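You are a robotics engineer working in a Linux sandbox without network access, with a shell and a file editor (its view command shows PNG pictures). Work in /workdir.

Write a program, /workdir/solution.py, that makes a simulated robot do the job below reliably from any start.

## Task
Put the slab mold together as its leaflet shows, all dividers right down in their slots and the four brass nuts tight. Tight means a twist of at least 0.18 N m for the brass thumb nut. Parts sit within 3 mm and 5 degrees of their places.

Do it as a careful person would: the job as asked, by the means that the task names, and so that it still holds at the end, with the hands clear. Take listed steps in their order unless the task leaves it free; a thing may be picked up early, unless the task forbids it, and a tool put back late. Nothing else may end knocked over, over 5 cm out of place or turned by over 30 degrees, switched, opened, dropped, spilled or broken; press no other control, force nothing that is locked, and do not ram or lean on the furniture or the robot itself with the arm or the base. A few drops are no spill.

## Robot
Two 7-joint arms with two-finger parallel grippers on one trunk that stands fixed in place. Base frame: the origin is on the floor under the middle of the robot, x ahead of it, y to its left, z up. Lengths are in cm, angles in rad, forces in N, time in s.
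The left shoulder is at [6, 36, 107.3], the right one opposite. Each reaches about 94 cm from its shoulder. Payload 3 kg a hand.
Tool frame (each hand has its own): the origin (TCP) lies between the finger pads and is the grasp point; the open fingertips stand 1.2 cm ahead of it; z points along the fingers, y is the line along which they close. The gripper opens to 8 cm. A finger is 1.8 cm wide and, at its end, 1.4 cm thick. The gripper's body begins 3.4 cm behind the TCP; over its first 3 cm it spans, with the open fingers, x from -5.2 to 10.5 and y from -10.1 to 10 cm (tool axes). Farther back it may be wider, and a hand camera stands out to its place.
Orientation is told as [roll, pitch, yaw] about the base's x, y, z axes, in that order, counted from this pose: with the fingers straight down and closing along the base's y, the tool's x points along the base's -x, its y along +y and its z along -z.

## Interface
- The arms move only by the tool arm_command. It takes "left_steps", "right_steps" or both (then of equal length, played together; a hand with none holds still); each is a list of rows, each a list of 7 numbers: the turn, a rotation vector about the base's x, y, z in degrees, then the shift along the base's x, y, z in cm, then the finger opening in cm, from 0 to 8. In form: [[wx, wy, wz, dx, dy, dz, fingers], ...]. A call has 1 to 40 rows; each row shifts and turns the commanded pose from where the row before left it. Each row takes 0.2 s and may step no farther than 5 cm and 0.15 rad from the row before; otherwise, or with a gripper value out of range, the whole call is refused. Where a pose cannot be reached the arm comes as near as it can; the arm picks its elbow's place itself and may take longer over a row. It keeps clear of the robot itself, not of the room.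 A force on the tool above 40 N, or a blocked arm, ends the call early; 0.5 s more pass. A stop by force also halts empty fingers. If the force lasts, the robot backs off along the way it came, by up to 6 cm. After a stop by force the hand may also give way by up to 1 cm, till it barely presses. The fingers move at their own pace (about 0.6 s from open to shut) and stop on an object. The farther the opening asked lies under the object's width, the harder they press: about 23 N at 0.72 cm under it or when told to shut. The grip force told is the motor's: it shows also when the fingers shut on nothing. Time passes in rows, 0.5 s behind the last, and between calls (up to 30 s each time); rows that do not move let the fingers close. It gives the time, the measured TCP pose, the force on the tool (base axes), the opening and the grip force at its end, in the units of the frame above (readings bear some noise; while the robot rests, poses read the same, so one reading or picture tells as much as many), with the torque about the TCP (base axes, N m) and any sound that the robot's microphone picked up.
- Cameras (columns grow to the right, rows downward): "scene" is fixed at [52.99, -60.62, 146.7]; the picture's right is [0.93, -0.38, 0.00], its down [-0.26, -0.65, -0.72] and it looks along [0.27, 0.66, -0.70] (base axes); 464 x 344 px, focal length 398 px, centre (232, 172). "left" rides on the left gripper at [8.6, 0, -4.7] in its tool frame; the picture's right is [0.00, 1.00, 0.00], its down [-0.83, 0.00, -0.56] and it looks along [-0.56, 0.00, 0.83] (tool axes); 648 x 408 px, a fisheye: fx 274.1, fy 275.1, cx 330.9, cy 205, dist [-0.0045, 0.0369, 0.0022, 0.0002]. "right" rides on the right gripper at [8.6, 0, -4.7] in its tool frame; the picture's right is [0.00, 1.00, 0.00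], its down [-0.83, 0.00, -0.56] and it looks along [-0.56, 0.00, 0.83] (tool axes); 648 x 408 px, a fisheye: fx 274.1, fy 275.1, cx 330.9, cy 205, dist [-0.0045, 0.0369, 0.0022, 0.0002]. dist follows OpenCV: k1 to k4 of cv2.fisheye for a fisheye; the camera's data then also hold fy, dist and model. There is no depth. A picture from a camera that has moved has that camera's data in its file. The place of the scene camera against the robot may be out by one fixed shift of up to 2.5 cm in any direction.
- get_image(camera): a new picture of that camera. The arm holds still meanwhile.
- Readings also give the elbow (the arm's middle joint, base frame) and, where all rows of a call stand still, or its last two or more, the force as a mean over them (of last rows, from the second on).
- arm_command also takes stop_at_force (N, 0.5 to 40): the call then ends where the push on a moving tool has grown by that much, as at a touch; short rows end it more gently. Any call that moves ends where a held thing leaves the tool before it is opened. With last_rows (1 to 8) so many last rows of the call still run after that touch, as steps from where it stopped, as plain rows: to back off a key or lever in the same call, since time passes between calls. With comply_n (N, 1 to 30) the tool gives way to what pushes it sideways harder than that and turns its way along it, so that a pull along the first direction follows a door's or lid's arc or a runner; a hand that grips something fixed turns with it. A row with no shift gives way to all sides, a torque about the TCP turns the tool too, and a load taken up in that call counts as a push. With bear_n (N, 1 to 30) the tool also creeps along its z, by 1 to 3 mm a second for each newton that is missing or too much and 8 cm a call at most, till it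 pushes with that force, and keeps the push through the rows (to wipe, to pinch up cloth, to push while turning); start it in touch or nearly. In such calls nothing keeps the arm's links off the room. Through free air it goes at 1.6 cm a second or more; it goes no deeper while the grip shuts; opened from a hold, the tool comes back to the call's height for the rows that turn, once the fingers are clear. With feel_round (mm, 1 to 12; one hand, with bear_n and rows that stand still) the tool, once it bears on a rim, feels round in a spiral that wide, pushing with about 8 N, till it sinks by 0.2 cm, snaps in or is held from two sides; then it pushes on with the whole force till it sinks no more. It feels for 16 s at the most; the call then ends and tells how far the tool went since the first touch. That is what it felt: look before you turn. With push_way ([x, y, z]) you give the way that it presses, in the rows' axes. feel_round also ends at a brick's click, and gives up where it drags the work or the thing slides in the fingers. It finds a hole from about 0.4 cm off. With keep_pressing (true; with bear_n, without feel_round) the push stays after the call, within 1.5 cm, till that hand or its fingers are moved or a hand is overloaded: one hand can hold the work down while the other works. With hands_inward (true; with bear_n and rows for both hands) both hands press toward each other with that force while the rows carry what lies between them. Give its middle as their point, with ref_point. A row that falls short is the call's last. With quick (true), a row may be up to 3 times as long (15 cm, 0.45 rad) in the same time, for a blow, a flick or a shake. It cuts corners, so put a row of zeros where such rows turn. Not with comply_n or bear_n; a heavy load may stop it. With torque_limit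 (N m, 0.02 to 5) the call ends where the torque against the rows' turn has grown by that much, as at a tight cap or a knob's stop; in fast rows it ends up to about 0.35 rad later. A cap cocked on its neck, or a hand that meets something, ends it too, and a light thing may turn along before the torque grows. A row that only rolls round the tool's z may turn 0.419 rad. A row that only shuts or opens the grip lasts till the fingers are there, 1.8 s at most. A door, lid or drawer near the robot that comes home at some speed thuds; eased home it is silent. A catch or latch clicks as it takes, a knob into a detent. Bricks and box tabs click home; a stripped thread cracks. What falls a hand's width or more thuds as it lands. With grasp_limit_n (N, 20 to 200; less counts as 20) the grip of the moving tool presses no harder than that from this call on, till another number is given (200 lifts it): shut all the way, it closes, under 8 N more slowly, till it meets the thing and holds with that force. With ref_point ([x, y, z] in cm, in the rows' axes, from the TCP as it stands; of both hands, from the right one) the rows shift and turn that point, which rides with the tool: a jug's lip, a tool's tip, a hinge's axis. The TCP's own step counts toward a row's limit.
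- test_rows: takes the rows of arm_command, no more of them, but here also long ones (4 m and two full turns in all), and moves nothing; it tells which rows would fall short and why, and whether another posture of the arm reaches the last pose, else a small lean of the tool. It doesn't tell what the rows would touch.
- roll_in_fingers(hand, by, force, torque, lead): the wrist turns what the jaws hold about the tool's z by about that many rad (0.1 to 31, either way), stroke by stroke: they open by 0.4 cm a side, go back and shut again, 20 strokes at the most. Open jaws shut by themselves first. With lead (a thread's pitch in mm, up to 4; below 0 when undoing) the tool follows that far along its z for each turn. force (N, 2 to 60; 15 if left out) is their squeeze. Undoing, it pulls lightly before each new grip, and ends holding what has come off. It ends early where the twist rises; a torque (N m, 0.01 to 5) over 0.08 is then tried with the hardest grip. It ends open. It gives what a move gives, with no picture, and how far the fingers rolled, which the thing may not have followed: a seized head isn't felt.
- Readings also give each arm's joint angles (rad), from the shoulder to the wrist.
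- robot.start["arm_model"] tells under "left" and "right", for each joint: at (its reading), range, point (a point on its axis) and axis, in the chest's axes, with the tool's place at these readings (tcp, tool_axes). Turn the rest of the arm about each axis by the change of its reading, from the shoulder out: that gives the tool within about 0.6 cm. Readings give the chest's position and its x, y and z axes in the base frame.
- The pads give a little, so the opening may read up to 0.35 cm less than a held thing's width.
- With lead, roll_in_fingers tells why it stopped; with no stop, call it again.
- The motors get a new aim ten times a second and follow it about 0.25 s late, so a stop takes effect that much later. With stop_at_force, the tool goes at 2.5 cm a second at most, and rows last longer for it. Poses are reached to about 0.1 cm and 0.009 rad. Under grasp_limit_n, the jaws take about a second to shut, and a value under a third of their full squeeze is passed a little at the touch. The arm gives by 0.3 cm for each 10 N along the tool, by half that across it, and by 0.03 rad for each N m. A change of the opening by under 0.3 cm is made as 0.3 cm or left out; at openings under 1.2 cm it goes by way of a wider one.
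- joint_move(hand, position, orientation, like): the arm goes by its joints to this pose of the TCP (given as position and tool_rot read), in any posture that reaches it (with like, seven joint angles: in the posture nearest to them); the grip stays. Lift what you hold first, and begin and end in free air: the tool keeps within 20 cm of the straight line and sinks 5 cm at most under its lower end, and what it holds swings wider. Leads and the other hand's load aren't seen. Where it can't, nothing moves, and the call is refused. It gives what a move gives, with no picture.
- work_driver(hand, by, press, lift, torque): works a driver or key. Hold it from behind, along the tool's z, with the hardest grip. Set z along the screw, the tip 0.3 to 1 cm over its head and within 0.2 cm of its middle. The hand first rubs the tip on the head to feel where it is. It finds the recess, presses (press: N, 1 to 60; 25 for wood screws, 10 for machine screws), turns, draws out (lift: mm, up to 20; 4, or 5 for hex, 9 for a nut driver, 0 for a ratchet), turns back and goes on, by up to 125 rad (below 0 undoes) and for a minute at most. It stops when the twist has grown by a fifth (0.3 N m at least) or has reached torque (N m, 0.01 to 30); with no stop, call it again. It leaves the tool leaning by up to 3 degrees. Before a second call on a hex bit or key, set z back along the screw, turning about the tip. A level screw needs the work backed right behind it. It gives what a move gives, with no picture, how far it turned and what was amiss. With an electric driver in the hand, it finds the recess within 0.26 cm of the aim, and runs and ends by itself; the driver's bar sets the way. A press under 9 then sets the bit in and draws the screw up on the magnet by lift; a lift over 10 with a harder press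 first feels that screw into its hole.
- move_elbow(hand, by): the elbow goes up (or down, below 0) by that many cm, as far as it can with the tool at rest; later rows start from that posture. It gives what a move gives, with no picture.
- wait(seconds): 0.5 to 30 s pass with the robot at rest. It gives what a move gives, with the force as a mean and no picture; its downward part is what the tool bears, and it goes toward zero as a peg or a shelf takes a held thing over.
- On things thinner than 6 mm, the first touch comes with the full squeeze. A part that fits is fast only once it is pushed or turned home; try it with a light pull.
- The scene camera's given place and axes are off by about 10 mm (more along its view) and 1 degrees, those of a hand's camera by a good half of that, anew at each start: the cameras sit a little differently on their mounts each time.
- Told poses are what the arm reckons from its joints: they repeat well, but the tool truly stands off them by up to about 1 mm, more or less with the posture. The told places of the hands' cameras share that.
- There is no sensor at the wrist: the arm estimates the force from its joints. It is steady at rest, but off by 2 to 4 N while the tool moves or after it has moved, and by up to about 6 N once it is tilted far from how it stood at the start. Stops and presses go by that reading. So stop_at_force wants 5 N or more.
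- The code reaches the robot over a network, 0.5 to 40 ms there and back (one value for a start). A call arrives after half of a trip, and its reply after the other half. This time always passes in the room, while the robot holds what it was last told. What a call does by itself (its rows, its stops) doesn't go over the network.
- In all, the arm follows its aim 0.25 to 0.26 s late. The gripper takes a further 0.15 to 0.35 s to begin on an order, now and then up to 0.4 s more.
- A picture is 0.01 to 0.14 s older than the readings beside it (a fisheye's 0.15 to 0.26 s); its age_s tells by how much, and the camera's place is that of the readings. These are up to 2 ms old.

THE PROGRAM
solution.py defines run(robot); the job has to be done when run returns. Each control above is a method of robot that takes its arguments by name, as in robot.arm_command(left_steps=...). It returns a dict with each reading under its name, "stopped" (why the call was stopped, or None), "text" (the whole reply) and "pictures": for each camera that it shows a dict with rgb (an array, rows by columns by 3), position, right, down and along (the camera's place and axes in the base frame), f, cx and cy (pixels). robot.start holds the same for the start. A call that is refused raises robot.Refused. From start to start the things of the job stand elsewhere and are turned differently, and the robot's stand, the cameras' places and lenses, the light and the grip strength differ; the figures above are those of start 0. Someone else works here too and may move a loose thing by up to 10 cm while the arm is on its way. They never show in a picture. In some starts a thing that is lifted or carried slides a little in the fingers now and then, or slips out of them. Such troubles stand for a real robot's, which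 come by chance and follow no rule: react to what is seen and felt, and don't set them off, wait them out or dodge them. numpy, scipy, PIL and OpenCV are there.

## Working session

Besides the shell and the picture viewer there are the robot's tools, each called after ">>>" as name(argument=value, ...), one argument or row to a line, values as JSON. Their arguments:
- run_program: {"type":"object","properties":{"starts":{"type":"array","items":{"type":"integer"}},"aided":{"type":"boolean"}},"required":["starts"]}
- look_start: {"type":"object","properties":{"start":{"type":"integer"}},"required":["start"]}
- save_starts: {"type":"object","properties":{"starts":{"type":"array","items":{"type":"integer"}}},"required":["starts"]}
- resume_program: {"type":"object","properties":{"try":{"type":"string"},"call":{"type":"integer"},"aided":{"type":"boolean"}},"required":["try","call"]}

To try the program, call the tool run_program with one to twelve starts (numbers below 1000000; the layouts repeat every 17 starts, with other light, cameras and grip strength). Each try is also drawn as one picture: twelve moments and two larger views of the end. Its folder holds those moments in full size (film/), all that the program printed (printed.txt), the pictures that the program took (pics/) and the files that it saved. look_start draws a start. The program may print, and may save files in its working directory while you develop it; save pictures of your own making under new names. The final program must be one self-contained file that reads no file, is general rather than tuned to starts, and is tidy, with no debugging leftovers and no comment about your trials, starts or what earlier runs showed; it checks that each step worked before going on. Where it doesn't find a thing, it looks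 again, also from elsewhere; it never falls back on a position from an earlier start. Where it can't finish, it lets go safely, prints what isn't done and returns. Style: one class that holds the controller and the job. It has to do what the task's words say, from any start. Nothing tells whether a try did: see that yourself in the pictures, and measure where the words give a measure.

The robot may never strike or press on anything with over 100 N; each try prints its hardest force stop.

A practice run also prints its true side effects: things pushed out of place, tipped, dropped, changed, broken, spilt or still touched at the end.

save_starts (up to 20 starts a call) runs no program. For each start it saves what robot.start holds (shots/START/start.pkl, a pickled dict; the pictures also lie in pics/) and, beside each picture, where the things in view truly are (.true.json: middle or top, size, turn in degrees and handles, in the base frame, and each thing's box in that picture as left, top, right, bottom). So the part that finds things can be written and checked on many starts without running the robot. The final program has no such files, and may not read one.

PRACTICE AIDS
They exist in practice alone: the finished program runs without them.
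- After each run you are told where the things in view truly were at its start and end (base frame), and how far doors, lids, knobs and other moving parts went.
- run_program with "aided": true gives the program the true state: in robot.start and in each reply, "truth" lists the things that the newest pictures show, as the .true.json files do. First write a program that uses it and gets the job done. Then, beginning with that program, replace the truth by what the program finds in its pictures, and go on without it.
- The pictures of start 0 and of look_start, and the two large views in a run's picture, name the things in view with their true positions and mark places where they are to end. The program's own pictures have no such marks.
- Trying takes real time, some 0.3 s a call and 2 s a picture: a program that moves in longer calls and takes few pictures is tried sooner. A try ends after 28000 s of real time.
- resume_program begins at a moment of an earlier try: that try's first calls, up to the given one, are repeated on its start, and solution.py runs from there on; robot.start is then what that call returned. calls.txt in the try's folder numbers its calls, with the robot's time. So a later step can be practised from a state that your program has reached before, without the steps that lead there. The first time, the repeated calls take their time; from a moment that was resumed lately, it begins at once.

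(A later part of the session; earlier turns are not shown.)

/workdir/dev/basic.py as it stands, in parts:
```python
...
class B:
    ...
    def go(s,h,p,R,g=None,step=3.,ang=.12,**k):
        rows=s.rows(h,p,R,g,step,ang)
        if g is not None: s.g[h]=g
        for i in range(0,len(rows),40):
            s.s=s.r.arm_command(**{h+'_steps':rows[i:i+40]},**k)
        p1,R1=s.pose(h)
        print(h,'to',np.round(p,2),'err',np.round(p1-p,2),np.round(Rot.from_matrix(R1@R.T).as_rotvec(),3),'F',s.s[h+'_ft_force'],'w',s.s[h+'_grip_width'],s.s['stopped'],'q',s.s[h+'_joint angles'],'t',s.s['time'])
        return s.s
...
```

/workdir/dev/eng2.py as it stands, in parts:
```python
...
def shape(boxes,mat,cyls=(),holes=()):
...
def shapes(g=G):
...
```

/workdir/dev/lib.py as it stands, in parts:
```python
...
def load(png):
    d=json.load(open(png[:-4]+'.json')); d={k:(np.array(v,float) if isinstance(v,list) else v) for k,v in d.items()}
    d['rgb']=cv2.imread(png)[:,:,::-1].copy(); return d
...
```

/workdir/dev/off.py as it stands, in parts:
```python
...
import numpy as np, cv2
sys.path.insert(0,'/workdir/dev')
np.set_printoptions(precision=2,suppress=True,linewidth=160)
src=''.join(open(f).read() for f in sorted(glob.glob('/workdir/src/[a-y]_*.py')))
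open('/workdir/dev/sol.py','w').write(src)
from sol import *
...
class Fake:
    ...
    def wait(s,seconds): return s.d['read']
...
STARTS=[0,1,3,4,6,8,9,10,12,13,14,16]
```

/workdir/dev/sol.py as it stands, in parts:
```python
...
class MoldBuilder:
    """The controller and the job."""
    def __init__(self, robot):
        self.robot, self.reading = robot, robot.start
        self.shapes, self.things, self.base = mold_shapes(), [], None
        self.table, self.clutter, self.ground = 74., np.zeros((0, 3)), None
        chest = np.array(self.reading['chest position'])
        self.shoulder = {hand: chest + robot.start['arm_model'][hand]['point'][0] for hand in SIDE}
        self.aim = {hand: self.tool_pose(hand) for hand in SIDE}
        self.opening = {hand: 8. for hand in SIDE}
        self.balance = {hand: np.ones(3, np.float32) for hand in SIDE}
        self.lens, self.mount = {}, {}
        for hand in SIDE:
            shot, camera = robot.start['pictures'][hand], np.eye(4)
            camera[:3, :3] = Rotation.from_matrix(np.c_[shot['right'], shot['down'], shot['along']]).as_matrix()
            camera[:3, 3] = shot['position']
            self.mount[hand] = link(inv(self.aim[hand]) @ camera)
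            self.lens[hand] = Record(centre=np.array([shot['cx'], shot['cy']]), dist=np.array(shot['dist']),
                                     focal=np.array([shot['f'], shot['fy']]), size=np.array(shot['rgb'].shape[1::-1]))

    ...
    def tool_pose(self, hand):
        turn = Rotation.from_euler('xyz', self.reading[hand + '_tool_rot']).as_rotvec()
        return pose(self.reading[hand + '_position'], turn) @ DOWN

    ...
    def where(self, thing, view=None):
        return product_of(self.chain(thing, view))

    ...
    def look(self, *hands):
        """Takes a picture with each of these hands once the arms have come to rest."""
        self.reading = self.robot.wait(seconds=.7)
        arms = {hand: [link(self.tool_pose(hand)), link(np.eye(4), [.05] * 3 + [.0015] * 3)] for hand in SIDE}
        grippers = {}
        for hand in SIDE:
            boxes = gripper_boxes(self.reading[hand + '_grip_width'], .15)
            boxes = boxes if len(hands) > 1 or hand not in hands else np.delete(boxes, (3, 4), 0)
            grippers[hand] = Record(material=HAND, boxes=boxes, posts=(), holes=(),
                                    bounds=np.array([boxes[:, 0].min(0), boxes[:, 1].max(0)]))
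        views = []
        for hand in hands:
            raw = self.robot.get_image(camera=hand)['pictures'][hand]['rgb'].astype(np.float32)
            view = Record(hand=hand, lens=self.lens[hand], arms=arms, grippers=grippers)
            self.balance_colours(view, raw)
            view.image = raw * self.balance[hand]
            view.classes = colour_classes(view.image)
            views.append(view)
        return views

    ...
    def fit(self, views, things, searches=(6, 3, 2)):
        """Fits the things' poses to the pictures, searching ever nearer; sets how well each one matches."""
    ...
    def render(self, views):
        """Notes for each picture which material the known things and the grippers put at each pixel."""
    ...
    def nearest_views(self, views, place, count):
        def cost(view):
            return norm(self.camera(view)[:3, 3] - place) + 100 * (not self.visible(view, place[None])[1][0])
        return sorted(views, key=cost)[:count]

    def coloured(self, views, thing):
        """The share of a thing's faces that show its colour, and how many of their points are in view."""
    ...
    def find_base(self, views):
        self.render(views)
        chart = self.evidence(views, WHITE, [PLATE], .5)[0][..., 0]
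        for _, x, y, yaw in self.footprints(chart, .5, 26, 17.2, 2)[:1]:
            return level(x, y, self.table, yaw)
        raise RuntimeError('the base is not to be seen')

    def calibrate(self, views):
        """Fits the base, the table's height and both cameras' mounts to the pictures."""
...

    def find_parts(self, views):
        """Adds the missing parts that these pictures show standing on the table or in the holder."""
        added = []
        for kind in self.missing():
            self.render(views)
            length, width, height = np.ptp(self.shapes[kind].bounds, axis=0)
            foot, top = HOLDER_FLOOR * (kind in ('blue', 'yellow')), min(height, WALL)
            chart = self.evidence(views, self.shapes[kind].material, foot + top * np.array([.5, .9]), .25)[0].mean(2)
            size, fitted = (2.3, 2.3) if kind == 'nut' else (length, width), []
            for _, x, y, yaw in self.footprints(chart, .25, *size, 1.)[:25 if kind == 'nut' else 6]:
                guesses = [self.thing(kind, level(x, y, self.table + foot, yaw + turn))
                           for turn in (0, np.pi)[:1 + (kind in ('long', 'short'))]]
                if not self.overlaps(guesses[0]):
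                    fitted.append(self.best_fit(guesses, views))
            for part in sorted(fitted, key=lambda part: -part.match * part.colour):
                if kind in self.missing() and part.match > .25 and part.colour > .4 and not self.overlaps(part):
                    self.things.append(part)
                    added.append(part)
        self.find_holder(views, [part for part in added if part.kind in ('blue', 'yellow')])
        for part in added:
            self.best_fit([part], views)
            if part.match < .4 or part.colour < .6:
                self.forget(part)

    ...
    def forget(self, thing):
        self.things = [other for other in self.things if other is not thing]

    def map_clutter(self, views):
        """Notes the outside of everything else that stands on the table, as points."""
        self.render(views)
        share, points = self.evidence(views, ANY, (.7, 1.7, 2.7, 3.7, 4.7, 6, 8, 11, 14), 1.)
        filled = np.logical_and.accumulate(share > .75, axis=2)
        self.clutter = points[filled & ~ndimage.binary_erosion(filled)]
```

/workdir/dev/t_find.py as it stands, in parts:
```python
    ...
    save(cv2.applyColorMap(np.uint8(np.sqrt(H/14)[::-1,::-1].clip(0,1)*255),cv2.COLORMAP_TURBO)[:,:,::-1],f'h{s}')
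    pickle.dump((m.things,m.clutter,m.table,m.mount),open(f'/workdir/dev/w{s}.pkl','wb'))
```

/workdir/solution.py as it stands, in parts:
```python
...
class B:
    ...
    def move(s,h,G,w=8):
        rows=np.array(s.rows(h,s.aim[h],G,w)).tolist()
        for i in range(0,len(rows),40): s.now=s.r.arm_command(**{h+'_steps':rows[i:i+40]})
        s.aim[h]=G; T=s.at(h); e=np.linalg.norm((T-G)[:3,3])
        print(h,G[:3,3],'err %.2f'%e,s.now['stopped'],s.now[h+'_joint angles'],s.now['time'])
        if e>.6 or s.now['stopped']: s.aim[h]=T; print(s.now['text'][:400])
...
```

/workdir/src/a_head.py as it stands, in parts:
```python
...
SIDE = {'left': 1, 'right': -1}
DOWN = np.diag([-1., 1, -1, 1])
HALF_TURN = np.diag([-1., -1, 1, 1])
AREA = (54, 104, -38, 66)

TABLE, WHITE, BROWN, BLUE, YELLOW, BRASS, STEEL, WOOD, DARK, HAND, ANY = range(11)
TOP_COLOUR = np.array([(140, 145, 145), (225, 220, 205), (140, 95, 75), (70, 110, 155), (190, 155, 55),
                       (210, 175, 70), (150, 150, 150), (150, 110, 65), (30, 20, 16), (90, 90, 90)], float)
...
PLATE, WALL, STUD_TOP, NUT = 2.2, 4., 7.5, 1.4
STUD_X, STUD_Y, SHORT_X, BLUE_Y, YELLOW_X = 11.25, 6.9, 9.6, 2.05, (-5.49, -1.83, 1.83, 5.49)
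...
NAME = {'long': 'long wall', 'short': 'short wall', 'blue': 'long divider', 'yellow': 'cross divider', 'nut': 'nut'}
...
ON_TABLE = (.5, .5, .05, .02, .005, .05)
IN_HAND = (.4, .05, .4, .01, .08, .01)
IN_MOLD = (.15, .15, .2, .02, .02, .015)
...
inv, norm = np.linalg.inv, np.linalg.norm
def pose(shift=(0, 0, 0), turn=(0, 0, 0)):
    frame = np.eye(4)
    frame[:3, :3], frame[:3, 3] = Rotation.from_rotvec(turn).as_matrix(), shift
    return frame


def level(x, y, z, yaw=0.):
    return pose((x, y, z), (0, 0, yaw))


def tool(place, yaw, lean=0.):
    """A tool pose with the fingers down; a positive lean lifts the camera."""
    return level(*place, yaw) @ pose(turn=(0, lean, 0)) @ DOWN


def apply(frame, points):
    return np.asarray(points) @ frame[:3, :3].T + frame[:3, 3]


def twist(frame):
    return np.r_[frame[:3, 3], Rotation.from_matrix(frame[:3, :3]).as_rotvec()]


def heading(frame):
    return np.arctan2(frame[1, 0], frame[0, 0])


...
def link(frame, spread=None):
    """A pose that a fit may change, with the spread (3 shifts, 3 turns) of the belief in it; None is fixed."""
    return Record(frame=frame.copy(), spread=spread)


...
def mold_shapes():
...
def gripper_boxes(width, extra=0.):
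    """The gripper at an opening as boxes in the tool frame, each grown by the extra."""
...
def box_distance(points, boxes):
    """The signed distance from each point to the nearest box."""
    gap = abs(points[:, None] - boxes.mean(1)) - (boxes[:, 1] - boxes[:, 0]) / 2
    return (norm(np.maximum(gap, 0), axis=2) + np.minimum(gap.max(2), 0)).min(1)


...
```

```bash
cd /workdir/src; cat > d_move.py <<'EOF'
    # ------------------------------------------------------------------ moving

    def wrist_middle(self, hand, frame):
        """The yaw at which the wrist stands in the middle of its range, for a tool at this place."""
        x, y, _ = frame[:3, 3] - self.shoulder[hand]
        return np.arctan2(y, x) - .8 * SIDE[hand]

    def attitude(self, hand, frame):
        """A tool pose as place, tilt and yaw, with the yaw counted the way round that the wrist can go."""
        axis = np.cross((0, 0, 1), -frame[:3, 2])
        tilt = axis * np.arccos(min(1, -frame[2, 2])) / max(norm(axis), 1e-9)
        middle = self.wrist_middle(hand, frame)
        yaw = heading(pose(turn=-tilt) @ frame @ DOWN)
        return np.r_[frame[:3, 3], tilt, middle + (yaw - middle + np.pi) % (2 * np.pi) - np.pi]

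    def spare_reach(self, hand, frame):
        """By how much the arm could stretch farther at this tool pose."""
        x, y, z = apply(inv(frame), self.shoulder[hand])
        return ARM - np.hypot(np.hypot(x, y) - WRIST_OFFSET, z + WRIST)

    def follow(self, hand, poses, opening=None, **options):
        """Moves through tool poses, one a row; tells whether the move ran to its end."""
        self.opening[hand] = self.opening[hand] if opening is None else opening
        rows = [np.r_[np.degrees(twist(after @ inv(before))[3:]), (after - before)[:3, 3], self.opening[hand]].tolist()
                for before, after in zip([self.aim[hand]] + poses, poses)]
        for first in range(0, len(rows), 40):
            self.reading = self.robot.arm_command(**{hand + '_steps': rows[first:first + 40]}, **options)
            if self.reading['stopped']:
                break
        arrived = not self.reading['stopped'] and norm((self.tool_pose(hand) - poses[-1])[:3, 3]) < .8
        self.aim[hand] = poses[-1] if arrived else self.tool_pose(hand)
        return arrived

    def move(self, hand, goal, opening=None, step=3.5, **options):
        start, end = self.attitude(hand, self.aim[hand]), self.attitude(hand, goal)
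        way = end - start
        count = int(max(norm(way[:3]) / step, (norm(way[3:6]) + abs(way[6])) / .14)) + 1
        between = np.linspace(start, end, count + 1)[1:]
        return self.follow(hand, [pose(a[:3], a[3:6]) @ level(0, 0, 0, a[6]) @ DOWN for a in between], opening, **options)

    def grip(self, hand, opening):
        self.follow(hand, [self.aim[hand]] * 7, opening)
        return self.reading[hand + '_grip_width']

    def rise(self, hand, height=TRAVEL):
        missing = self.table + height - self.aim[hand][2, 3]
        return missing < .05 or (self.move(hand, raised(self.aim[hand], min(missing, 1.5)), step=.5)
                                 and self.move(hand, raised(self.aim[hand], max(missing - 1.5, 0)), step=1.5))

    def travel(self, hand, goal, opening=None):
        """Goes to a pose over the top of everything; larger turns are made near the robot, where there is room."""
        self.park(*(other for other in SIDE if other != hand))
        self.parked.discard(hand)
        self.rise(hand)
        start, over = self.aim[hand], raised(goal, max(0, self.table + TRAVEL - goal[2, 3]))
        stops = [over, goal]
        if norm(twist(inv(start) @ goal)[3:]) > .3:
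            out = (start[:2, 3] + goal[:2, 3]) / 2 - self.shoulder[hand][:2]
            middle = np.r_[self.shoulder[hand][:2] + out * np.clip(norm(out), 58, 69) / norm(out),
                           max(start[2, 3], over[2, 3])]
            stops = [pose(middle - frame[:3, 3]) @ frame for frame in (start, goal)] + stops
        return all(self.move(hand, stop, opening) for stop in stops if not np.allclose(stop, self.aim[hand]))

    def park(self, *hands):
        """Takes hands out of the way, to their own side, and gives the arms their natural posture again."""
        for hand in set(hands) - self.parked:
            self.rise(hand)
            self.reading = self.robot.joint_move(hand=hand, position=[62, 46 * SIDE[hand], self.table + 24],
                                                 orientation=[0, 0, 0], like=[0, .2, 0, 2.1, 0, .8, 0])
            self.aim[hand] = tool((62, 46 * SIDE[hand], self.table + 24), 0)
            self.parked.add(hand)

    # ------------------------------------------------------------------ planning

    def obstacles(self, *left_out):
        """Points on everything that stands about, but for the things left out and those in a hand."""
        points = [self.clutter]
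        for thing in self.things:
            if not isinstance(thing.carrier, str) and all(thing is not other for other in left_out):
                points.append(apply(self.where(thing), thing.shape.points[::3]))
        return np.vstack(points)

    def pose_cost(self, hand, frame, opening, obstacles):
        """How awkward a tool pose is for the reach, the wrist and the room around the gripper."""
        spare = self.spare_reach(hand, frame)
        turned = abs(self.attitude(hand, frame)[6] - self.wrist_middle(hand, frame))
        if spare < .8 or turned > 2.7:
            return np.inf
        boxes, local = gripper_boxes(opening), apply(inv(frame), obstacles)
        lowest = frame[2, 3] + (boxes * frame[2, :3]).min(1).sum(1).min()
        room = box_distance(local[(abs(local) < (12, 12, 14)).all(1)], boxes).min(initial=9)
        if room < .1 or lowest < self.table + .05:
            return np.inf
        return .4 * max(0, 3.5 - spare) ** 2 + .2 * turned + 4 * max(0, turned - 2.3) + 6 * max(0, .9 - room) ** 2

    @staticmethod
    def grasps(kind):
        """The ways (cost, tool pose in the part's frame, skew) to take a part. A skewed grip turns it into line."""
        offsets = {'long': (0, 2, -2, 3.7, -3.7, 5.5, -5.5, 7.5, -7.5), 'short': (0, 2, -2, 4, -4)}.get(kind, (0,))
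        yaws = np.arange(0, 2 * np.pi, np.pi / 12 if kind == 'nut' else np.pi)
        skews = [0.] + [.25, -.25, .5, -.5, .75, -.75] * (kind in ('long', 'short'))
        for offset, yaw, lean, skew in product(offsets, yaws, np.radians(np.arange(-20, 41, 5)), skews):
            low = .2 + .87 * np.cos(lean) + .9 * abs(np.sin(lean))
            height = {'long': 2.8, 'short': 2.8, 'nut': low}.get(kind, 4.8)
            grasp = tool((offset, 0, height), yaw, lean) @ pose((0, 0, -.3))
            yield .5 * abs(offset) + 3 * abs(lean) + 20 * abs(skew), grasp, skew

    @staticmethod
    def grip_pose(frame, grasp, skew):
        return frame @ pose(grasp[:3, 3]) @ pose(turn=(0, 0, skew)) @ pose(-grasp[:3, 3]) @ grasp

    @staticmethod
    def clear_opening(part, skew=0.):
        """An opening that goes round the part with some room."""
        return np.ptp(part.shape.bounds[:, 1]) + 1.2 + 4 * abs(skew)

    def plan(self, part, goals, upright=False):
        """The cheapest way to take a part and set it at one of the goals (cost, pose), or None."""
        here, others, best = self.where(part), self.obstacles(part), Record(cost=np.inf)
        outline, place_costs = part.shape.points[::3], {}
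        around = np.vstack([others, apply(here, outline)])
        for (cost, grasp, skew), hand in product(sorted(self.grasps(part.kind), key=lambda way: way[0]), SIDE):
            if cost >= best.cost or (upright and grasp[2, 2] > -.9999):
                continue
            opening = self.clear_opening(part, skew)
            cost += self.pose_cost(hand, self.grip_pose(here, grasp, skew), opening, around)
            for k, (extra, goal) in enumerate(goals):
                key = hand, k, grasp.tobytes()
                if cost + extra < best.cost and key not in place_costs:
                    place_costs[key] = self.pose_cost(hand, goal @ grasp, self.clear_opening(part), others)
                if cost + extra + place_costs.get(key, np.inf) < best.cost:
                    best = Record(cost=cost + extra + place_costs[key], part=part, hand=hand, grasp=grasp, skew=skew,
                                  goal=goal, index=k)
        return best if np.isfinite(best.cost) else None

    def resting_places(self, part, avoid=()):
        """Free places (cost, pose) to set a part down within easy reach, clear of the base poses to avoid."""
        here, others, places = self.where(part), self.obstacles(part), []
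        for x, y, yaw in product(np.arange(60, 83, 2.), np.arange(*AREA[2:], 2.),
                                 (0.,) if part.kind == 'nut' else np.arange(4) * np.pi / 4):
            frame = level(x, y, self.table, yaw)
            ends = apply(frame, part.shape.bounds)
            spare = max(self.spare_reach(hand, tool((x, y, self.table + 3), 0)) for hand in SIDE)
            if spare > 4 and all(cv2.pointPolygonTest(self.ground, end[:2].tolist(), False) >= 0 for end in ends):
                room = box_distance(apply(inv(frame), others), part.shape.bounds[None]).min()
                if room > 1.5 and not self.in_way(part, frame, [self.where(self.base), *avoid]):
                    places.append((.1 * norm((frame - here)[:2, 3]) + max(0, 4 - room), frame))
        places = sorted(places, key=lambda place: place[0])[:12]
        if part.kind == 'short' and avoid:
            taken = [other.link.frame[1, 3] for other in self.things if other.carrier is self.base]
            places += [(-3, self.where(self.base) @ pose((0, y, PLATE))) for y in (-2, 2)
                       if all(abs(y - other) > 2.5 for other in taken)]
        return [(cost, frame @ pose(turn=(0, 0, turn))) for cost, frame in places for turn in (0, np.pi)]

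    def in_way(self, thing, frame, base_poses):
        """Whether a thing at this pose would touch the base at one of these poses."""
        points = apply(frame, thing.shape.points[::3])
        return any(box_distance(apply(inv(base), points), self.base.shape.bounds[None]).min() < 1 for base in base_poses)

EOF
cat > e_job.py <<'EOF'
    # ------------------------------------------------------------------ keeping track

    def sweep(self, xs, ys):
        """Pictures from straight above the crossings of these lines, each by the hand of its side."""
        views = []
        for hand, side in sorted(SIDE.items(), reverse=True):
            own = [y for y in ys if side * (y - 6) > -3]
            for k, x in enumerate(xs):
                for y in own[::-side * (-1) ** k]:
                    frame = tool((x, y, self.table + 20), 0)
                    frame = tool(frame[:3, 3], self.wrist_middle(hand, frame) - 2.2 * side, .5)
                    if self.spare_reach(hand, frame) > 2 and self.travel(hand, frame, 8.):
                        views += self.look(hand)
        return views

    def survey(self):
        """Finds the base, calibrates the cameras on it, then finds the parts and whatever else stands about."""
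        views = self.sweep((63, 80), (-26, -15, -4, 7, 20, 32, 44, 56))
        self.base = self.thing('base', self.find_base(views))
        self.things = [self.base]
        x, y, _ = self.base.link.frame[:3, 3]
        for hand, side in SIDE.items():
            for back, yaw, lean in ((6, -1.57, 0), (8, 0, -.35), (12, 0, .17), (8, 1.05, 0)):
                frame = tool((x - back, np.clip(y + 5 * side, *sorted((0, 36 * side))), self.table + 17), yaw * side, lean)
                if self.spare_reach(hand, frame) > 1.5 and self.travel(hand, frame):
                    views += self.look(hand)
        self.calibrate(views)
        self.find_parts(views)
        self.find_parts(views)
        self.map_clutter(views)
        feet = np.vstack([apply(self.where(thing), thing.shape.points)[:, :2] for thing in self.things])
        self.ground = cv2.convexHull(np.float32(feet))

    def search(self, lost=()):
        """Looks over the table anew, from places that change each time, for things that are not where they were."""
        self.searches += 1
        shift = (0, 4, -4)[self.searches % 3]
        views = self.sweep((63 + abs(shift), 80 + shift), np.arange(-26, 57, 11.5) + shift)
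        for thing in lost:
            self.forget(thing)
        self.render(views)
        for thing in [thing for thing in self.things if thing.carrier is None and thing is not self.base]:
            if self.coloured(self.nearest_views(views, self.where(thing)[:3, 3], 6), thing)[0] < .6:
                self.forget(thing)
        self.find_parts(views)

    def measure(self, views, parts, searches=(8, 4, 2)):
        """Fits the parts, the base and what sits on it to new pictures. A part that doesn't match keeps its pose."""
        things = parts + [thing for thing in self.things if all(thing is not part for part in parts)
                          and (thing is self.base or thing.slot is not None)]
        before = [thing.link.frame for thing in things]
        self.fit(views, things, searches)
        for thing, frame in zip(things, before):
            thing.matches = thing.match > .4 and thing.shown > 15
            if not thing.matches:
                thing.link.frame = frame
        return all(part.matches for part in parts)

    def steer(self, view, frame):
        """The pose to tell the arm for the tool to be truly at this pose, by the error seen in a picture."""
        return frame @ inv(view.arms[view.hand][1].frame)

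    def rest(self, part, carrier, frame, spread):
        part.carrier = carrier
        part.link = link(frame if carrier is None else inv(self.where(carrier)) @ frame, spread)

    # ------------------------------------------------------------------ taking and setting down

    def approach(self, plan):
        """Puts the open fingers round the part, looking at it on the way; False if it isn't as it was."""
        part, hand = plan.part, plan.hand
        planned = self.grip_pose(self.where(part), plan.grasp, plan.skew)
        over = raised(planned, self.table + TRAVEL - 3.5 - planned[2, 3])
        if not self.travel(hand, over, self.clear_opening(part, plan.skew)):
            return False
        for searches in ((12, 6, 3, 2), (5, 2)):
            view, = self.look(hand)
            if not self.measure([view], [part], searches) or self.coloured([view], part)[0] < .55:
                self.search([part])
                return False
            frame = self.steer(view, self.grip_pose(self.where(part), plan.grasp, plan.skew))
            if norm((frame - planned)[:3, 3]) > 1:
                return False
            if not (self.move(hand, raised(frame, max(0, self.aim[hand][2, 3] - frame[2, 3])))
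                    and self.move(hand, frame, step=.5, stop_at_force=10)):
                return False
        return True

    def pick(self, plan):
        """Takes the part and lifts it; True once the camera sees it in the fingers."""
        part, hand = plan.part, plan.hand
        if not self.approach(plan):
            return False
        width = self.grip(hand, 0.)
        if abs(width + .15 - np.ptp(part.shape.bounds[:, 1])) < .4:
            part.carrier, part.slot, part.link = hand, None, link(inv(plan.grasp), IN_HAND)
            if self.rise(hand) and self.holds(hand, part):
                return True
        self.give_up(hand, part)
        return False

    def holds(self, hand, part):
        """Measures how the part sits in the fingers now; False if it is gone."""
        self.view, = self.look(hand)
        return self.measure([self.view], [part])

    def give_up(self, hand, part):
        self.forget(part)
        self.grip(hand, self.clear_opening(part))
        self.search()

    def hold_at(self, hand, part, frame):
        """The tool pose that brings the held part to this pose."""
        return self.steer(self.view, frame @ inv(part.link.frame))

    def release(self, hand, part, carrier, spread):
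        frame = self.tool_pose(hand) @ self.view.arms[hand][1].frame @ part.link.frame
        self.grip(hand, self.clear_opening(part))
        self.rest(part, carrier, frame, spread)
        self.rise(hand)

    def set_down(self, plan):
        """Stands the held part at the plan's goal, on the table or on the base."""
        part, hand = plan.part, plan.hand
        if not (self.travel(hand, self.hold_at(hand, part, raised(plan.goal, 5))) and self.holds(hand, part)):
            return self.give_up(hand, part)
        self.move(hand, self.hold_at(hand, part, raised(plan.goal, 1)), step=.5, stop_at_force=10)
        self.move(hand, self.hold_at(hand, part, raised(plan.goal, -.08)), step=.15, stop_at_force=8)
        carrier = self.base if plan.goal[2, 3] > self.table + 1 else None
        self.release(hand, part, carrier, ON_TABLE)
        self.rest(part, carrier, plan.goal, ON_TABLE)

    # ------------------------------------------------------------------ fitting parts into the mold

    def slots(self, kind):
        """Where parts of a kind belong, in the base's frame, the ones nearer to the robot first."""
        frames = {'long': [level(0, s * STUD_Y, PLATE, (1 - s) * np.pi / 2) for s in (1, -1)],
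                  'short': [level(s * SHORT_X, 0, PLATE, -s * np.pi / 2) for s in (1, -1)],
                  'blue': [level(0, s * BLUE_Y, PLATE) for s in (1, -1)],
                  'yellow': [level(x, 0, PLATE, np.pi / 2) for x in YELLOW_X],
                  'nut': [level(a * STUD_X, b * STUD_Y, PLATE + WALL) for a in (1, -1) for b in (1, -1)]}[kind]
        return sorted(frames, key=lambda frame: round((self.where(self.base) @ frame)[0, 3]))

    def seat(self, part, slot):
        """The part's pose in its slot, shifted to where the grooves that take its ends have come to stand."""
        taker = {'short': 'long', 'blue': 'short', 'yellow': 'long'}.get(part.kind)
        walls, ends = [thing for thing in self.things if thing.kind == taker and thing.slot is not None], []
        for end in apply(slot, part.shape.bounds * (1, 0, 0)) if walls else ():
            wall = min(walls, key=lambda wall: norm(wall.slot[:3, 3] - end))
            ends.append(apply(wall.link.frame @ inv(wall.slot), end + (0, 0, WALL))[:2])
        if ends:
            slot = level(*np.mean(ends, 0), PLATE, np.arctan2(*(ends[1] - ends[0])[::-1]))
        return self.where(self.base) @ slot

    def miss(self, hand, part, frame):
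        """How far the ends of the held part's foot are off this pose: sideways and up."""
        ends = part.shape.bounds * (.92, 0, 0)
        off = apply(self.where(part, self.view), ends) - apply(frame, ends)
        return norm(off[:, :2], axis=1).max(), off[:, 2]

    def line_up(self, hand, part, slot, height):
        """Brings the held part exactly over its seat, so much above it; False if it is lost."""
        for attempt in range(5):
            if not self.holds(hand, part):
                return False
            goal = raised(self.seat(part, slot), height)
            aside, up = self.miss(hand, part, goal)
            if aside < .04 + .01 * attempt and abs(up).max() < .2:
                break
            self.move(hand, self.hold_at(hand, part, goal), step=.5, stop_at_force=10)
        return True

    def insert(self, hand, part, slot):
        """Lowers the held wall or divider into its slot."""
        entry = STUD_TOP - PLATE if part.kind == 'long' else WALL
        for attempt in range(5):
            if not self.line_up(hand, part, slot, entry + .5):
                return False
            for height in (entry - .5, entry - 2.5, -.05):
                self.move(hand, raised(self.aim[hand], self.hold_at(hand, part, raised(self.seat(part, slot), height))[2, 3] - self.aim[hand][2, 3]), step=.2, stop_at_force=8)
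                if not self.holds(hand, part):
                    return False
                if self.miss(hand, part, raised(self.seat(part, slot), height))[1].max() > .25:
                    break
            else:
                return True
            self.move(hand, self.hold_at(hand, part, raised(self.seat(part, slot), entry + .5)), step=.4)
        return False

    def install(self, kind, slot):
        """Fills one slot."""
        turns = {'blue': 2, 'yellow': 2, 'nut': 8}.get(kind, 1)
        variants = [slot @ pose(turn=(0, 0, 2 * np.pi * k / turns)) for k in range(turns)]
        for _ in range(12):
            loose = [thing for thing in self.things if thing.kind == kind and thing.slot is None]
            if not loose:
                self.search()
                continue
            goals = [(0, self.where(self.base) @ variant) for variant in variants]
            plans = [plan for part in loose if (plan := self.plan(part, goals, kind == 'nut'))]
            if not plans:
                self.shift(loose)
                continue
            plan = min(plans, key=lambda plan: plan.cost)
            part, hand, variant = plan.part, plan.hand, variants[plan.index]
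            if not self.pick(plan):
                continue
            over = self.hold_at(hand, part, raised(plan.goal, 2.6 if kind == 'nut' else 6.5))
            if self.travel(hand, over) and (self.screw_on if kind == 'nut' else self.insert)(hand, part, variant):
                self.release(hand, part, self.base, IN_MOLD)
                part.slot = variant
                return
            raise RuntimeError('insert failed')
        raise RuntimeError(f'a {NAME[kind]} could not be put in')

    def shift(self, parts, avoid=()):
        """Moves the handiest of these parts to a free place within easy reach."""
        plans = [plan for part in parts if (plan := self.plan(part, self.resting_places(part, avoid)))]
        if not plans:
            raise RuntimeError(f'a {NAME[parts[0].kind]} is out of reach')
        plan = min(plans, key=lambda plan: plan.cost)
        if self.pick(plan):
            self.set_down(plan)

    def screw_on(self, hand, part, slot):
        raise RuntimeError('no screwing yet')

    # ------------------------------------------------------------------ moving the base

    def lane(self, goal):
        start = self.where(self.base)
        return [pose(share * (goal - start)[:3, 3]) @ start for share in np.linspace(0, 1, 6)[1:]]

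    def working_place(self):
        """A pose of the base, drawn toward the robot, at which the hand nearer to the nuts reaches all studs."""
        nuts = [self.where(thing)[1, 3] for thing in self.things if thing.kind == 'nut']
        hand, places = 'left' if sum(nuts) >= 0 else 'right', []
        for x, y in product(np.arange(0, 15.1, .5), range(-8, 9, 2)):
            frame = pose((-x, y, 0)) @ self.where(self.base)
            spare = min(self.spare_reach(hand, tool((frame @ slot)[:3, 3], 0)) for slot in self.slots('nut'))
            blocking = sum({'short': 1, 'nut': 2, 'long': 4}.get(thing.kind, 30) for thing in self.blocking(frame))
            places.append((.1 * x + .5 * abs(y) + 8 * max(0, 1.8 - spare) + blocking, frame))
        return min(places, key=lambda place: place[0])[1]

    def blocking(self, goal):
        lane = self.lane(goal)
        return [thing for thing in self.things if thing.carrier is None and thing is not self.base
                and self.in_way(thing, self.where(thing), lane)]

    def slide_base(self, goal):
        """Clears the way, takes the mold by its nearer long wall and slides it to the goal."""
        for _ in range(12):
            if norm((self.where(self.base) - goal)[:2, 3]) < .6:
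                return
            if parts := [thing for thing in self.blocking(goal) if thing.kind != 'holder']:
                self.shift(parts, self.lane(goal))
                continue
            wall = min((thing for thing in self.things if thing.kind == 'long' and thing.slot is not None),
                       key=lambda wall: self.where(wall)[0, 3])
            plan = self.plan(wall, [(0, goal @ wall.link.frame)])
            if plan is None:
                break
            if self.approach(plan):
                self.grip(plan.hand, 0.)
                carried = inv(self.aim[plan.hand]) @ self.where(self.base)
                self.move(plan.hand, goal @ inv(carried), step=.6)
                self.base.link.frame = level(*(self.tool_pose(plan.hand) @ carried)[:2, 3], self.table, heading(goal))
                self.grip(plan.hand, self.clear_opening(wall))
                self.rise(plan.hand)
                self.measure(self.look(plan.hand), [self.base], (12, 6, 3, 2))
        raise RuntimeError('the base could not be slid to its place')

    # ------------------------------------------------------------------ the job

    def steps(self):
        near, far = self.slots('long')
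        home = self.where(self.base)
        yield 'the first long wall', lambda: self.install('long', near)
        yield 'drawing the base within reach', lambda: self.slide_base(self.working_place())
        yield 'the second long wall', lambda: self.install('long', far)
        for kind in ('short', 'blue', 'yellow', 'nut'):
            for number, slot in enumerate(self.slots(kind), 1):
                yield f'{NAME[kind]} {number}', lambda kind=kind, slot=slot: self.install(kind, slot)
        yield 'putting the mold back', lambda: self.slide_base(home)


EOF
python3 - <<'EOF'
s=open('a_head.py').read()
s=s.replace("AREA = (54, 104, -38, 66)\n","AREA = (54, 104, -38, 66)\nARM, WRIST, WRIST_OFFSET = 71.9, 20.7, 8.8\nTRAVEL = 14.5\n")
s=s.replace("def tool(place","def raised(frame, height):\n    return pose((0, 0, height)) @ frame\n\n\ndef tool(place")
open('a_head.py','w').write(s)
s=open('b_see.py').read()
s=s.replace("        self.opening = {hand: 8. for hand in SIDE}\n","        self.opening = {hand: 8. for hand in SIDE}\n        self.parked, self.view, self.searches = set(), None, 0\n")
s=s.replace("""        self.reading = self.robot.wait(seconds=.7)
""","""        self.reading = self.robot.wait(seconds=.7)
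        for hand in hands:
            self.aim[hand] = self.aim[hand] @ pose(*.2 * twist(inv(self.aim[hand]) @ self.tool_pose(hand)).reshape(2, 3))
""")
open('b_see.py','w').write(s)
EOF
cat > ../dev/tail.py <<'EOF'


# ---- development tail (never part of the final program)
import pickle, time, traceback, os, functools
CFG = #CFG#
np.set_printoptions(precision=2, suppress=True, linewidth=200)
LOG = open('log.txt', 'w')
class Proxy:
    def __init__(s, r): s.r, s.start, s.n, s.t, s.pic = r, r.start, 0, 0, 0; s.Refused = r.Refused; s.rec = []
    def __getattr__(s, name):
        def call(**k):
            s.n += 1
            try: r = getattr(s.r, name)(**k)
            except s.Refused as e: log('REFUSED', name, e); raise
            s.t = r.get('time', s.t)
            if name == 'get_image': s.pic = s.n
            if r.get('stopped'): log('STOP', name, r['stopped'])
            if name in ('roll_in_fingers',) or r.get('stopped') or 'sound' in r.get('text', '') or 'short' in r.get('text', ''):
                log('TEXT', ' | '.join(l for l in r['text'].split('\n') if not any(w in l for w in ('joint angles', 'elbow', 'chest', 'time:')))[:900])
            return r
        return call
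PX = None
def log(*a):
    LOG.write('%d %.0fs %s\n' % (PX.n, PX.t, ' '.join(str(x) for x in a))); LOG.flush()
def tw(T): return (twist(T) * [1, 1, 1, 57.3, 57.3, 57.3]).round(2)
def wrap(name, show):
    f = getattr(MoldBuilder, name)
    def g(self, *a, **k):
        r = f(self, *a, **k)
        try: show(self, r, *a, **k)
        except Exception as e: log('logfail', name, repr(e))
        return r
    setattr(MoldBuilder, name, g)
def s_fit(m, ms, views, things, searches=None):
    m._ms = ms
def s_measure(m, r, views, parts, searches=None):
    out = []
    for p in parts:
        rel = tw(p.link.frame if not isinstance(p.carrier, str) else p.link.frame @ getattr(m, '_grasp', np.eye(4)))
        out.append('%s[%s] m%.2f n%d %s' % (p.kind, p.carrier if isinstance(p.carrier, str) else 'T' if p.carrier is None else 'B', p.match, p.shown, rel))
    bad = [t.kind + '%.2f/%d' % (t.match, t.shown) for t in m.things if hasattr(t, 'matches') and not t.matches and (t is m.base or t.slot is not None) and t.shown > 15]
    log('  measure', r, *out, 'base m%.2f n%d' % (m.base.match, m.base.shown), m.base.link.frame[:3, 3], bad or '')
    if CFG.get('draw', 1):
        os.makedirs('fit', exist_ok=True)
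        for v in views:
            im = cv2.resize(np.uint8(v.image.clip(0, 255)), None, fx=2, fy=2, interpolation=cv2.INTER_CUBIC)
            for e in m._ms:
                if e.view is v:
                    for u, x, w in zip(e.found - e.across * e.miss[:, None], e.miss, e.weight):
                        cv2.circle(im, tuple(int(c) for c in (u + .5) * 2), 1, (0, 0, 255) if w < .2 else (0, 255, 0) if abs(x) < 1 else (255, 0, 0), -1)
            cv2.imwrite('fit/%d_%s.jpg' % (PX.pic, v.hand), im[:, :, ::-1])
def s_approach(m, r, plan):
    m._grasp = plan.grasp
    log('approach', r, plan.part.kind, plan.hand, 'cost %.1f' % plan.cost, 'off %.1f lean %.0f skew %.2f' % (plan.grasp[0, 3], np.degrees(np.arcsin(plan.grasp[2, 0])), plan.skew), m.where(plan.part)[:3, 3])
wrap('fit', s_fit); wrap('measure', s_measure); wrap('approach', s_approach)
wrap('miss', lambda m, r, hand, part, frame: log('  miss %.3f' % r[0], r[1], 'h %.2f' % (frame[2, 3] - m.table), 'F', m.reading[hand + '_ft_force'], 'M', m.reading[hand + '_moment']))
wrap('grip', lambda m, r, hand, opening: log('grip', hand, '%.1f' % opening, r, m.reading[hand + '_gripper_force']))
wrap('follow', lambda m, r, hand, poses, *a, **k: r or log('NOT ARRIVED', hand, poses[-1][:3, 3], m.reading[hand + '_position'], m.reading[hand + '_joint angles'], m.reading[hand + '_ft_force']))
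wrap('find_parts', lambda m, r, v: log('found', 'missing', m.missing(), ' '.join('%s(%.0f,%.0f)%.0f' % (t.kind[0], *m.where(t)[:2, 3], 100 * t.match) for t in m.things if t.carrier is None)))
wrap('search', lambda m, r, *a: log('SEARCH done'))
#EXTRA#
def dump(m, name):
    d = {k: v for k, v in m.__dict__.items() if k not in ('robot', 'reading', 'view', '_ms')}
    pickle.dump(d, open(name, 'wb'))
def run(robot):
    global PX
    PX = Proxy(robot); t0 = time.time(); first = 0; name = 'survey'
    try:
        if CFG.get('resume'):
            m = MoldBuilder.__new__(MoldBuilder); m.__dict__.update(pickle.load(open(CFG['resume'], 'rb')))
            m.robot, m.reading, m.view, first, PX.n = PX, robot.start, None, m._step, m._call
            m.shapes = mold_shapes()
            for t in m.things: t.shape = m.shapes[t.kind]
        else:
            m = MoldBuilder(PX); m.survey(); m._home = m.where(m.base)
        keep = m.base.link.frame; m.base.link.frame = m._home; steps = list(m.steps()); m.base.link.frame = keep
        for k, (name, step) in enumerate(steps):
            if k < first: continue
            m._step, m._call = k, PX.n; dump(m, 'ck%d.pkl' % k); log('=== STEP', k, name)
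            if k == CFG.get('stop'): break
            step()
        else: name = 'ALL DONE'
        if CFG.get('then'): globals()[CFG['then']](m)
    except Exception as e:
        log('FAILED', traceback.format_exc()); name += ' ' + repr(e)
    log('end', name); print(name, 'real %.0f' % (time.time() - t0))
EOF
cat > ../dev/build.py <<'EOF'
"""build.py [key=value ...]: solution.py = src + dev tail; 'final' builds the clean program"""
import sys,glob,os
src=''.join(open(f).read() for f in sorted(glob.glob('/workdir/src/[a-y]_*.py')))
open('/workdir/dev/sol.py','w').write(src)
if sys.argv[1:]==['final']: out=src+open('/workdir/src/z_run.py').read()
else:
    cfg={}
    for a in sys.argv[1:]:
        k,v=a.split('='); cfg[k]=int(v) if v.lstrip('-').isdigit() else v
    if 'resume' in cfg:
        r,k=cfg['resume'].split(':'); cfg['resume']=f'/workdir/runs/{r}/ck{k}.pkl'
        import pickle; print('resume try',r,'call',pickle.load(open(cfg['resume'],'rb'))['_call'])
    extra=open(cfg['extra']).read() if 'extra' in cfg else ''
    out=src+open('/workdir/dev/tail.py').read().replace('#CFG#',repr(cfg)).replace('#EXTRA#',extra)
compile(out,'solution.py','exec'); open('/workdir/solution.py','w').write(out)
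EOF
cd /workdir; cat > dev/t_plan.py <<'EOF'
import sys; sys.path.insert(0,'/workdir/dev')
from off import *
for s in map(int,sys.argv[1:] or STARTS):
    m=MoldBuilder(Fake(s)); m.things,m.clutter,m.table,m.mount=pickle.load(open(f'/workdir/dev/w{s}.pkl','rb')); m.base=m.things[0]
    m.ground=cv2.convexHull(np.float32(np.vstack([apply(m.where(t),t.shape.points)[:,:2] for t in m.things])))
    out=[]; t0=time.time()
    def desc(p): return '%s%s%.0f'%(p.part.kind[0],p.hand[0].upper(),p.cost)+''.join(' %s%.0f'%(n,v) for n,v in (('o',p.grasp[0,3]),('l',np.degrees(np.arcsin(p.grasp[2,0]))),('s',p.skew*57)) if abs(v)>.6).replace(' ','_')
    def pick(p): out.append(desc(p)); m.p=p; return True
    def set_down(p):
        c=m.base if p.goal[2,3]>m.table+1 else None; m.rest(p.part,c,p.goal,ON_TABLE); out[-1]+='>B' if c else '>(%.0f,%.0f)'%tuple(p.goal[:2,3])
    m.pick=pick; m.set_down=set_down; m.hold_at=lambda *a:None; m.travel=lambda *a:True; m.insert=m.screw_on=lambda *a:True
    m.release=lambda h,part,c,sp:m.rest(part,c,m.p.goal,sp)
    def nosearch(*a): raise RuntimeError('search')
    m.search=nosearch
    sb=m.slide_base
    def slide(goal):
        def appr(p): out.append('DRAG'+desc(p)+'>(%.1f,%.1f)'%tuple(goal[:2,3])); m.base.link.frame=goal; return False
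        m.approach=appr; sb(goal)
    m.slide_base=slide
    for name,step in list(m.steps()):
        try: step()
        except RuntimeError as e: out.append('FAIL '+str(e))
    print(s,' '.join(out),'%.0fs'%(time.time()-t0))
EOF
export OMP_NUM_THREADS=1; python3 dev/build.py; (python3 dev/t_plan.py 0 1 3 4 6 8 > /tmp/o1 &  sleep 1; python3 dev/t_plan.py 9 10 12 13 14 16 >/tmp/o2; wait); cat /tmp/o1 /tmp/o2
```

```text
0 lL2 sL-2>B sL4_o4_l-10>B DRAGlL1>(66.5,6.9) lL2_l-5 sL3_l-5 sL1 bR1 bR1 yR1 yR2 yR2 yR2 nL1 nL1 nL3 nL2_l-10>(80,34) nL2 DRAGlL3>(80.0,6.9) 7s
1 lL1_l5 sL-0_l-15>B sL2>B DRAGlL1>(71.6,16.9) lL1 sL3_l-5 sL1 bL1 bL1_l-5 yL3_l-10 yL5_l15 yL8_l25 yL7_l40 nL1 nL1 nL1 nL4_l-20>(80,44) nL2 DRAGlL6_o-4>(80.1,16.9) 7s
3 lL1 sL0>B DRAGlL1>(66.0,6.8) lL2_l15 sL1 sR3_o-4 bR2 bR1_l-5 yR2 yR1 yR2 yR1 nL1 nL1 nL2 nL6_l40>(80,32) nL1 DRAGlL2>(80.0,6.8) 4s
4 lL1 sL-1>B sL5>(66,24) DRAGlL1>(66.5,6.9) lL1_l-5 sL1 sL3 bR1 bR1 yR1 yR2 yR2 yR1 nL1 nL1 nL1 nL5_l40>(82,36) nL2 DRAGlL3>(80.0,6.9) 6s
6 lL2_l20 sL-2>B sL4>(66,28) DRAGlL1>(66.5,6.8) lL3_o-4_l-10 sL1 sL1 bR1 bR1 yR1 yR1 yR2 yR2 nL1 nL1 nL1 nL2_l-15>(72,26) nL2 DRAGlL3>(80.0,6.8) 6s
8 lL2 sL-0>B sL7_o-4>(72,32) DRAGlL1>(66.0,6.8) lL2_o-2_l-10 sL1 sL1 bR2_l-10 bR3_l-5 yR1 yR2 yR2_l-5 yR2_l-5 nL1 nL2 nL6 nL5_l35>(82,36) nL1 DRAGlL2>(80.0,6.8) 5s
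9 lL3 sL0>B DRAGlL1>(66.1,6.8) lL1 sL1 FAIL a short wall is out of reach bR1 bR1 yR1 yR2 yR2 yR1 nL1 nL1 nL1 nL3_l-20>(82,36) nL1 DRAGlL2>(80.1,6.8) 6s
10 lL2_l10 sL-1>B sL4_o-4_l-10>B DRAGlL1>(66.5,6.8) lL17_o-8_l30_s-14 sL3_l-5 sR1 bR2 bR1 yR1 yR1 yR2 yR1 nL1 nL1 nL1 nL2 DRAGlL3>(80.0,6.8) 7s
12 lL2_l-5 sL-1>B sL4_o-4_l-10>B DRAGlL1>(66.5,6.8) lL1 sL3_l-5 sR1 bR1 bR2 yR1 yR2 yR2 yR2 nL1 nL1 nL5 nL6_l40>(80,34) nL2 DRAGlL3>(80.0,6.8) 7s
13 lL2_o-4 sL-1>B DRAGlL1>(66.5,6.9) lL1_l-10 sL1 sR1 bR2_l-5 bR1_l-5 yR2_l-5 yR2_l-5 yR3_l-5 yR2_l-5 nL1 nL1 nL1_l10>(64,38) nL1 nL5_l40>(80,34) nL2 DRAGlL3>(80.0,6.9) 5s
14 lL18_o-7_l-10_s28 sL-1>B DRAGlL1>(66.0,6.9) lL1 sL1 sR1 bR2_l-10 bR2_l-10 yR2_l-5 yR3_l-5 yR3_l-5 yR3_l-5 nL1 nL1 nL1 nL5_l35>(80,34) nL1 DRAGlL2>(80.0,6.9) 8s
16 lL1 sL-2>B sL5>(80,24) DRAGlL1>(66.4,6.9) lL1 sL1 sL1 bR1 FAIL search yR1 yR2 yR2 yR1 nL1 nL1 nL4 nL3 DRAGlL2>(79.9,6.9) 5s
```

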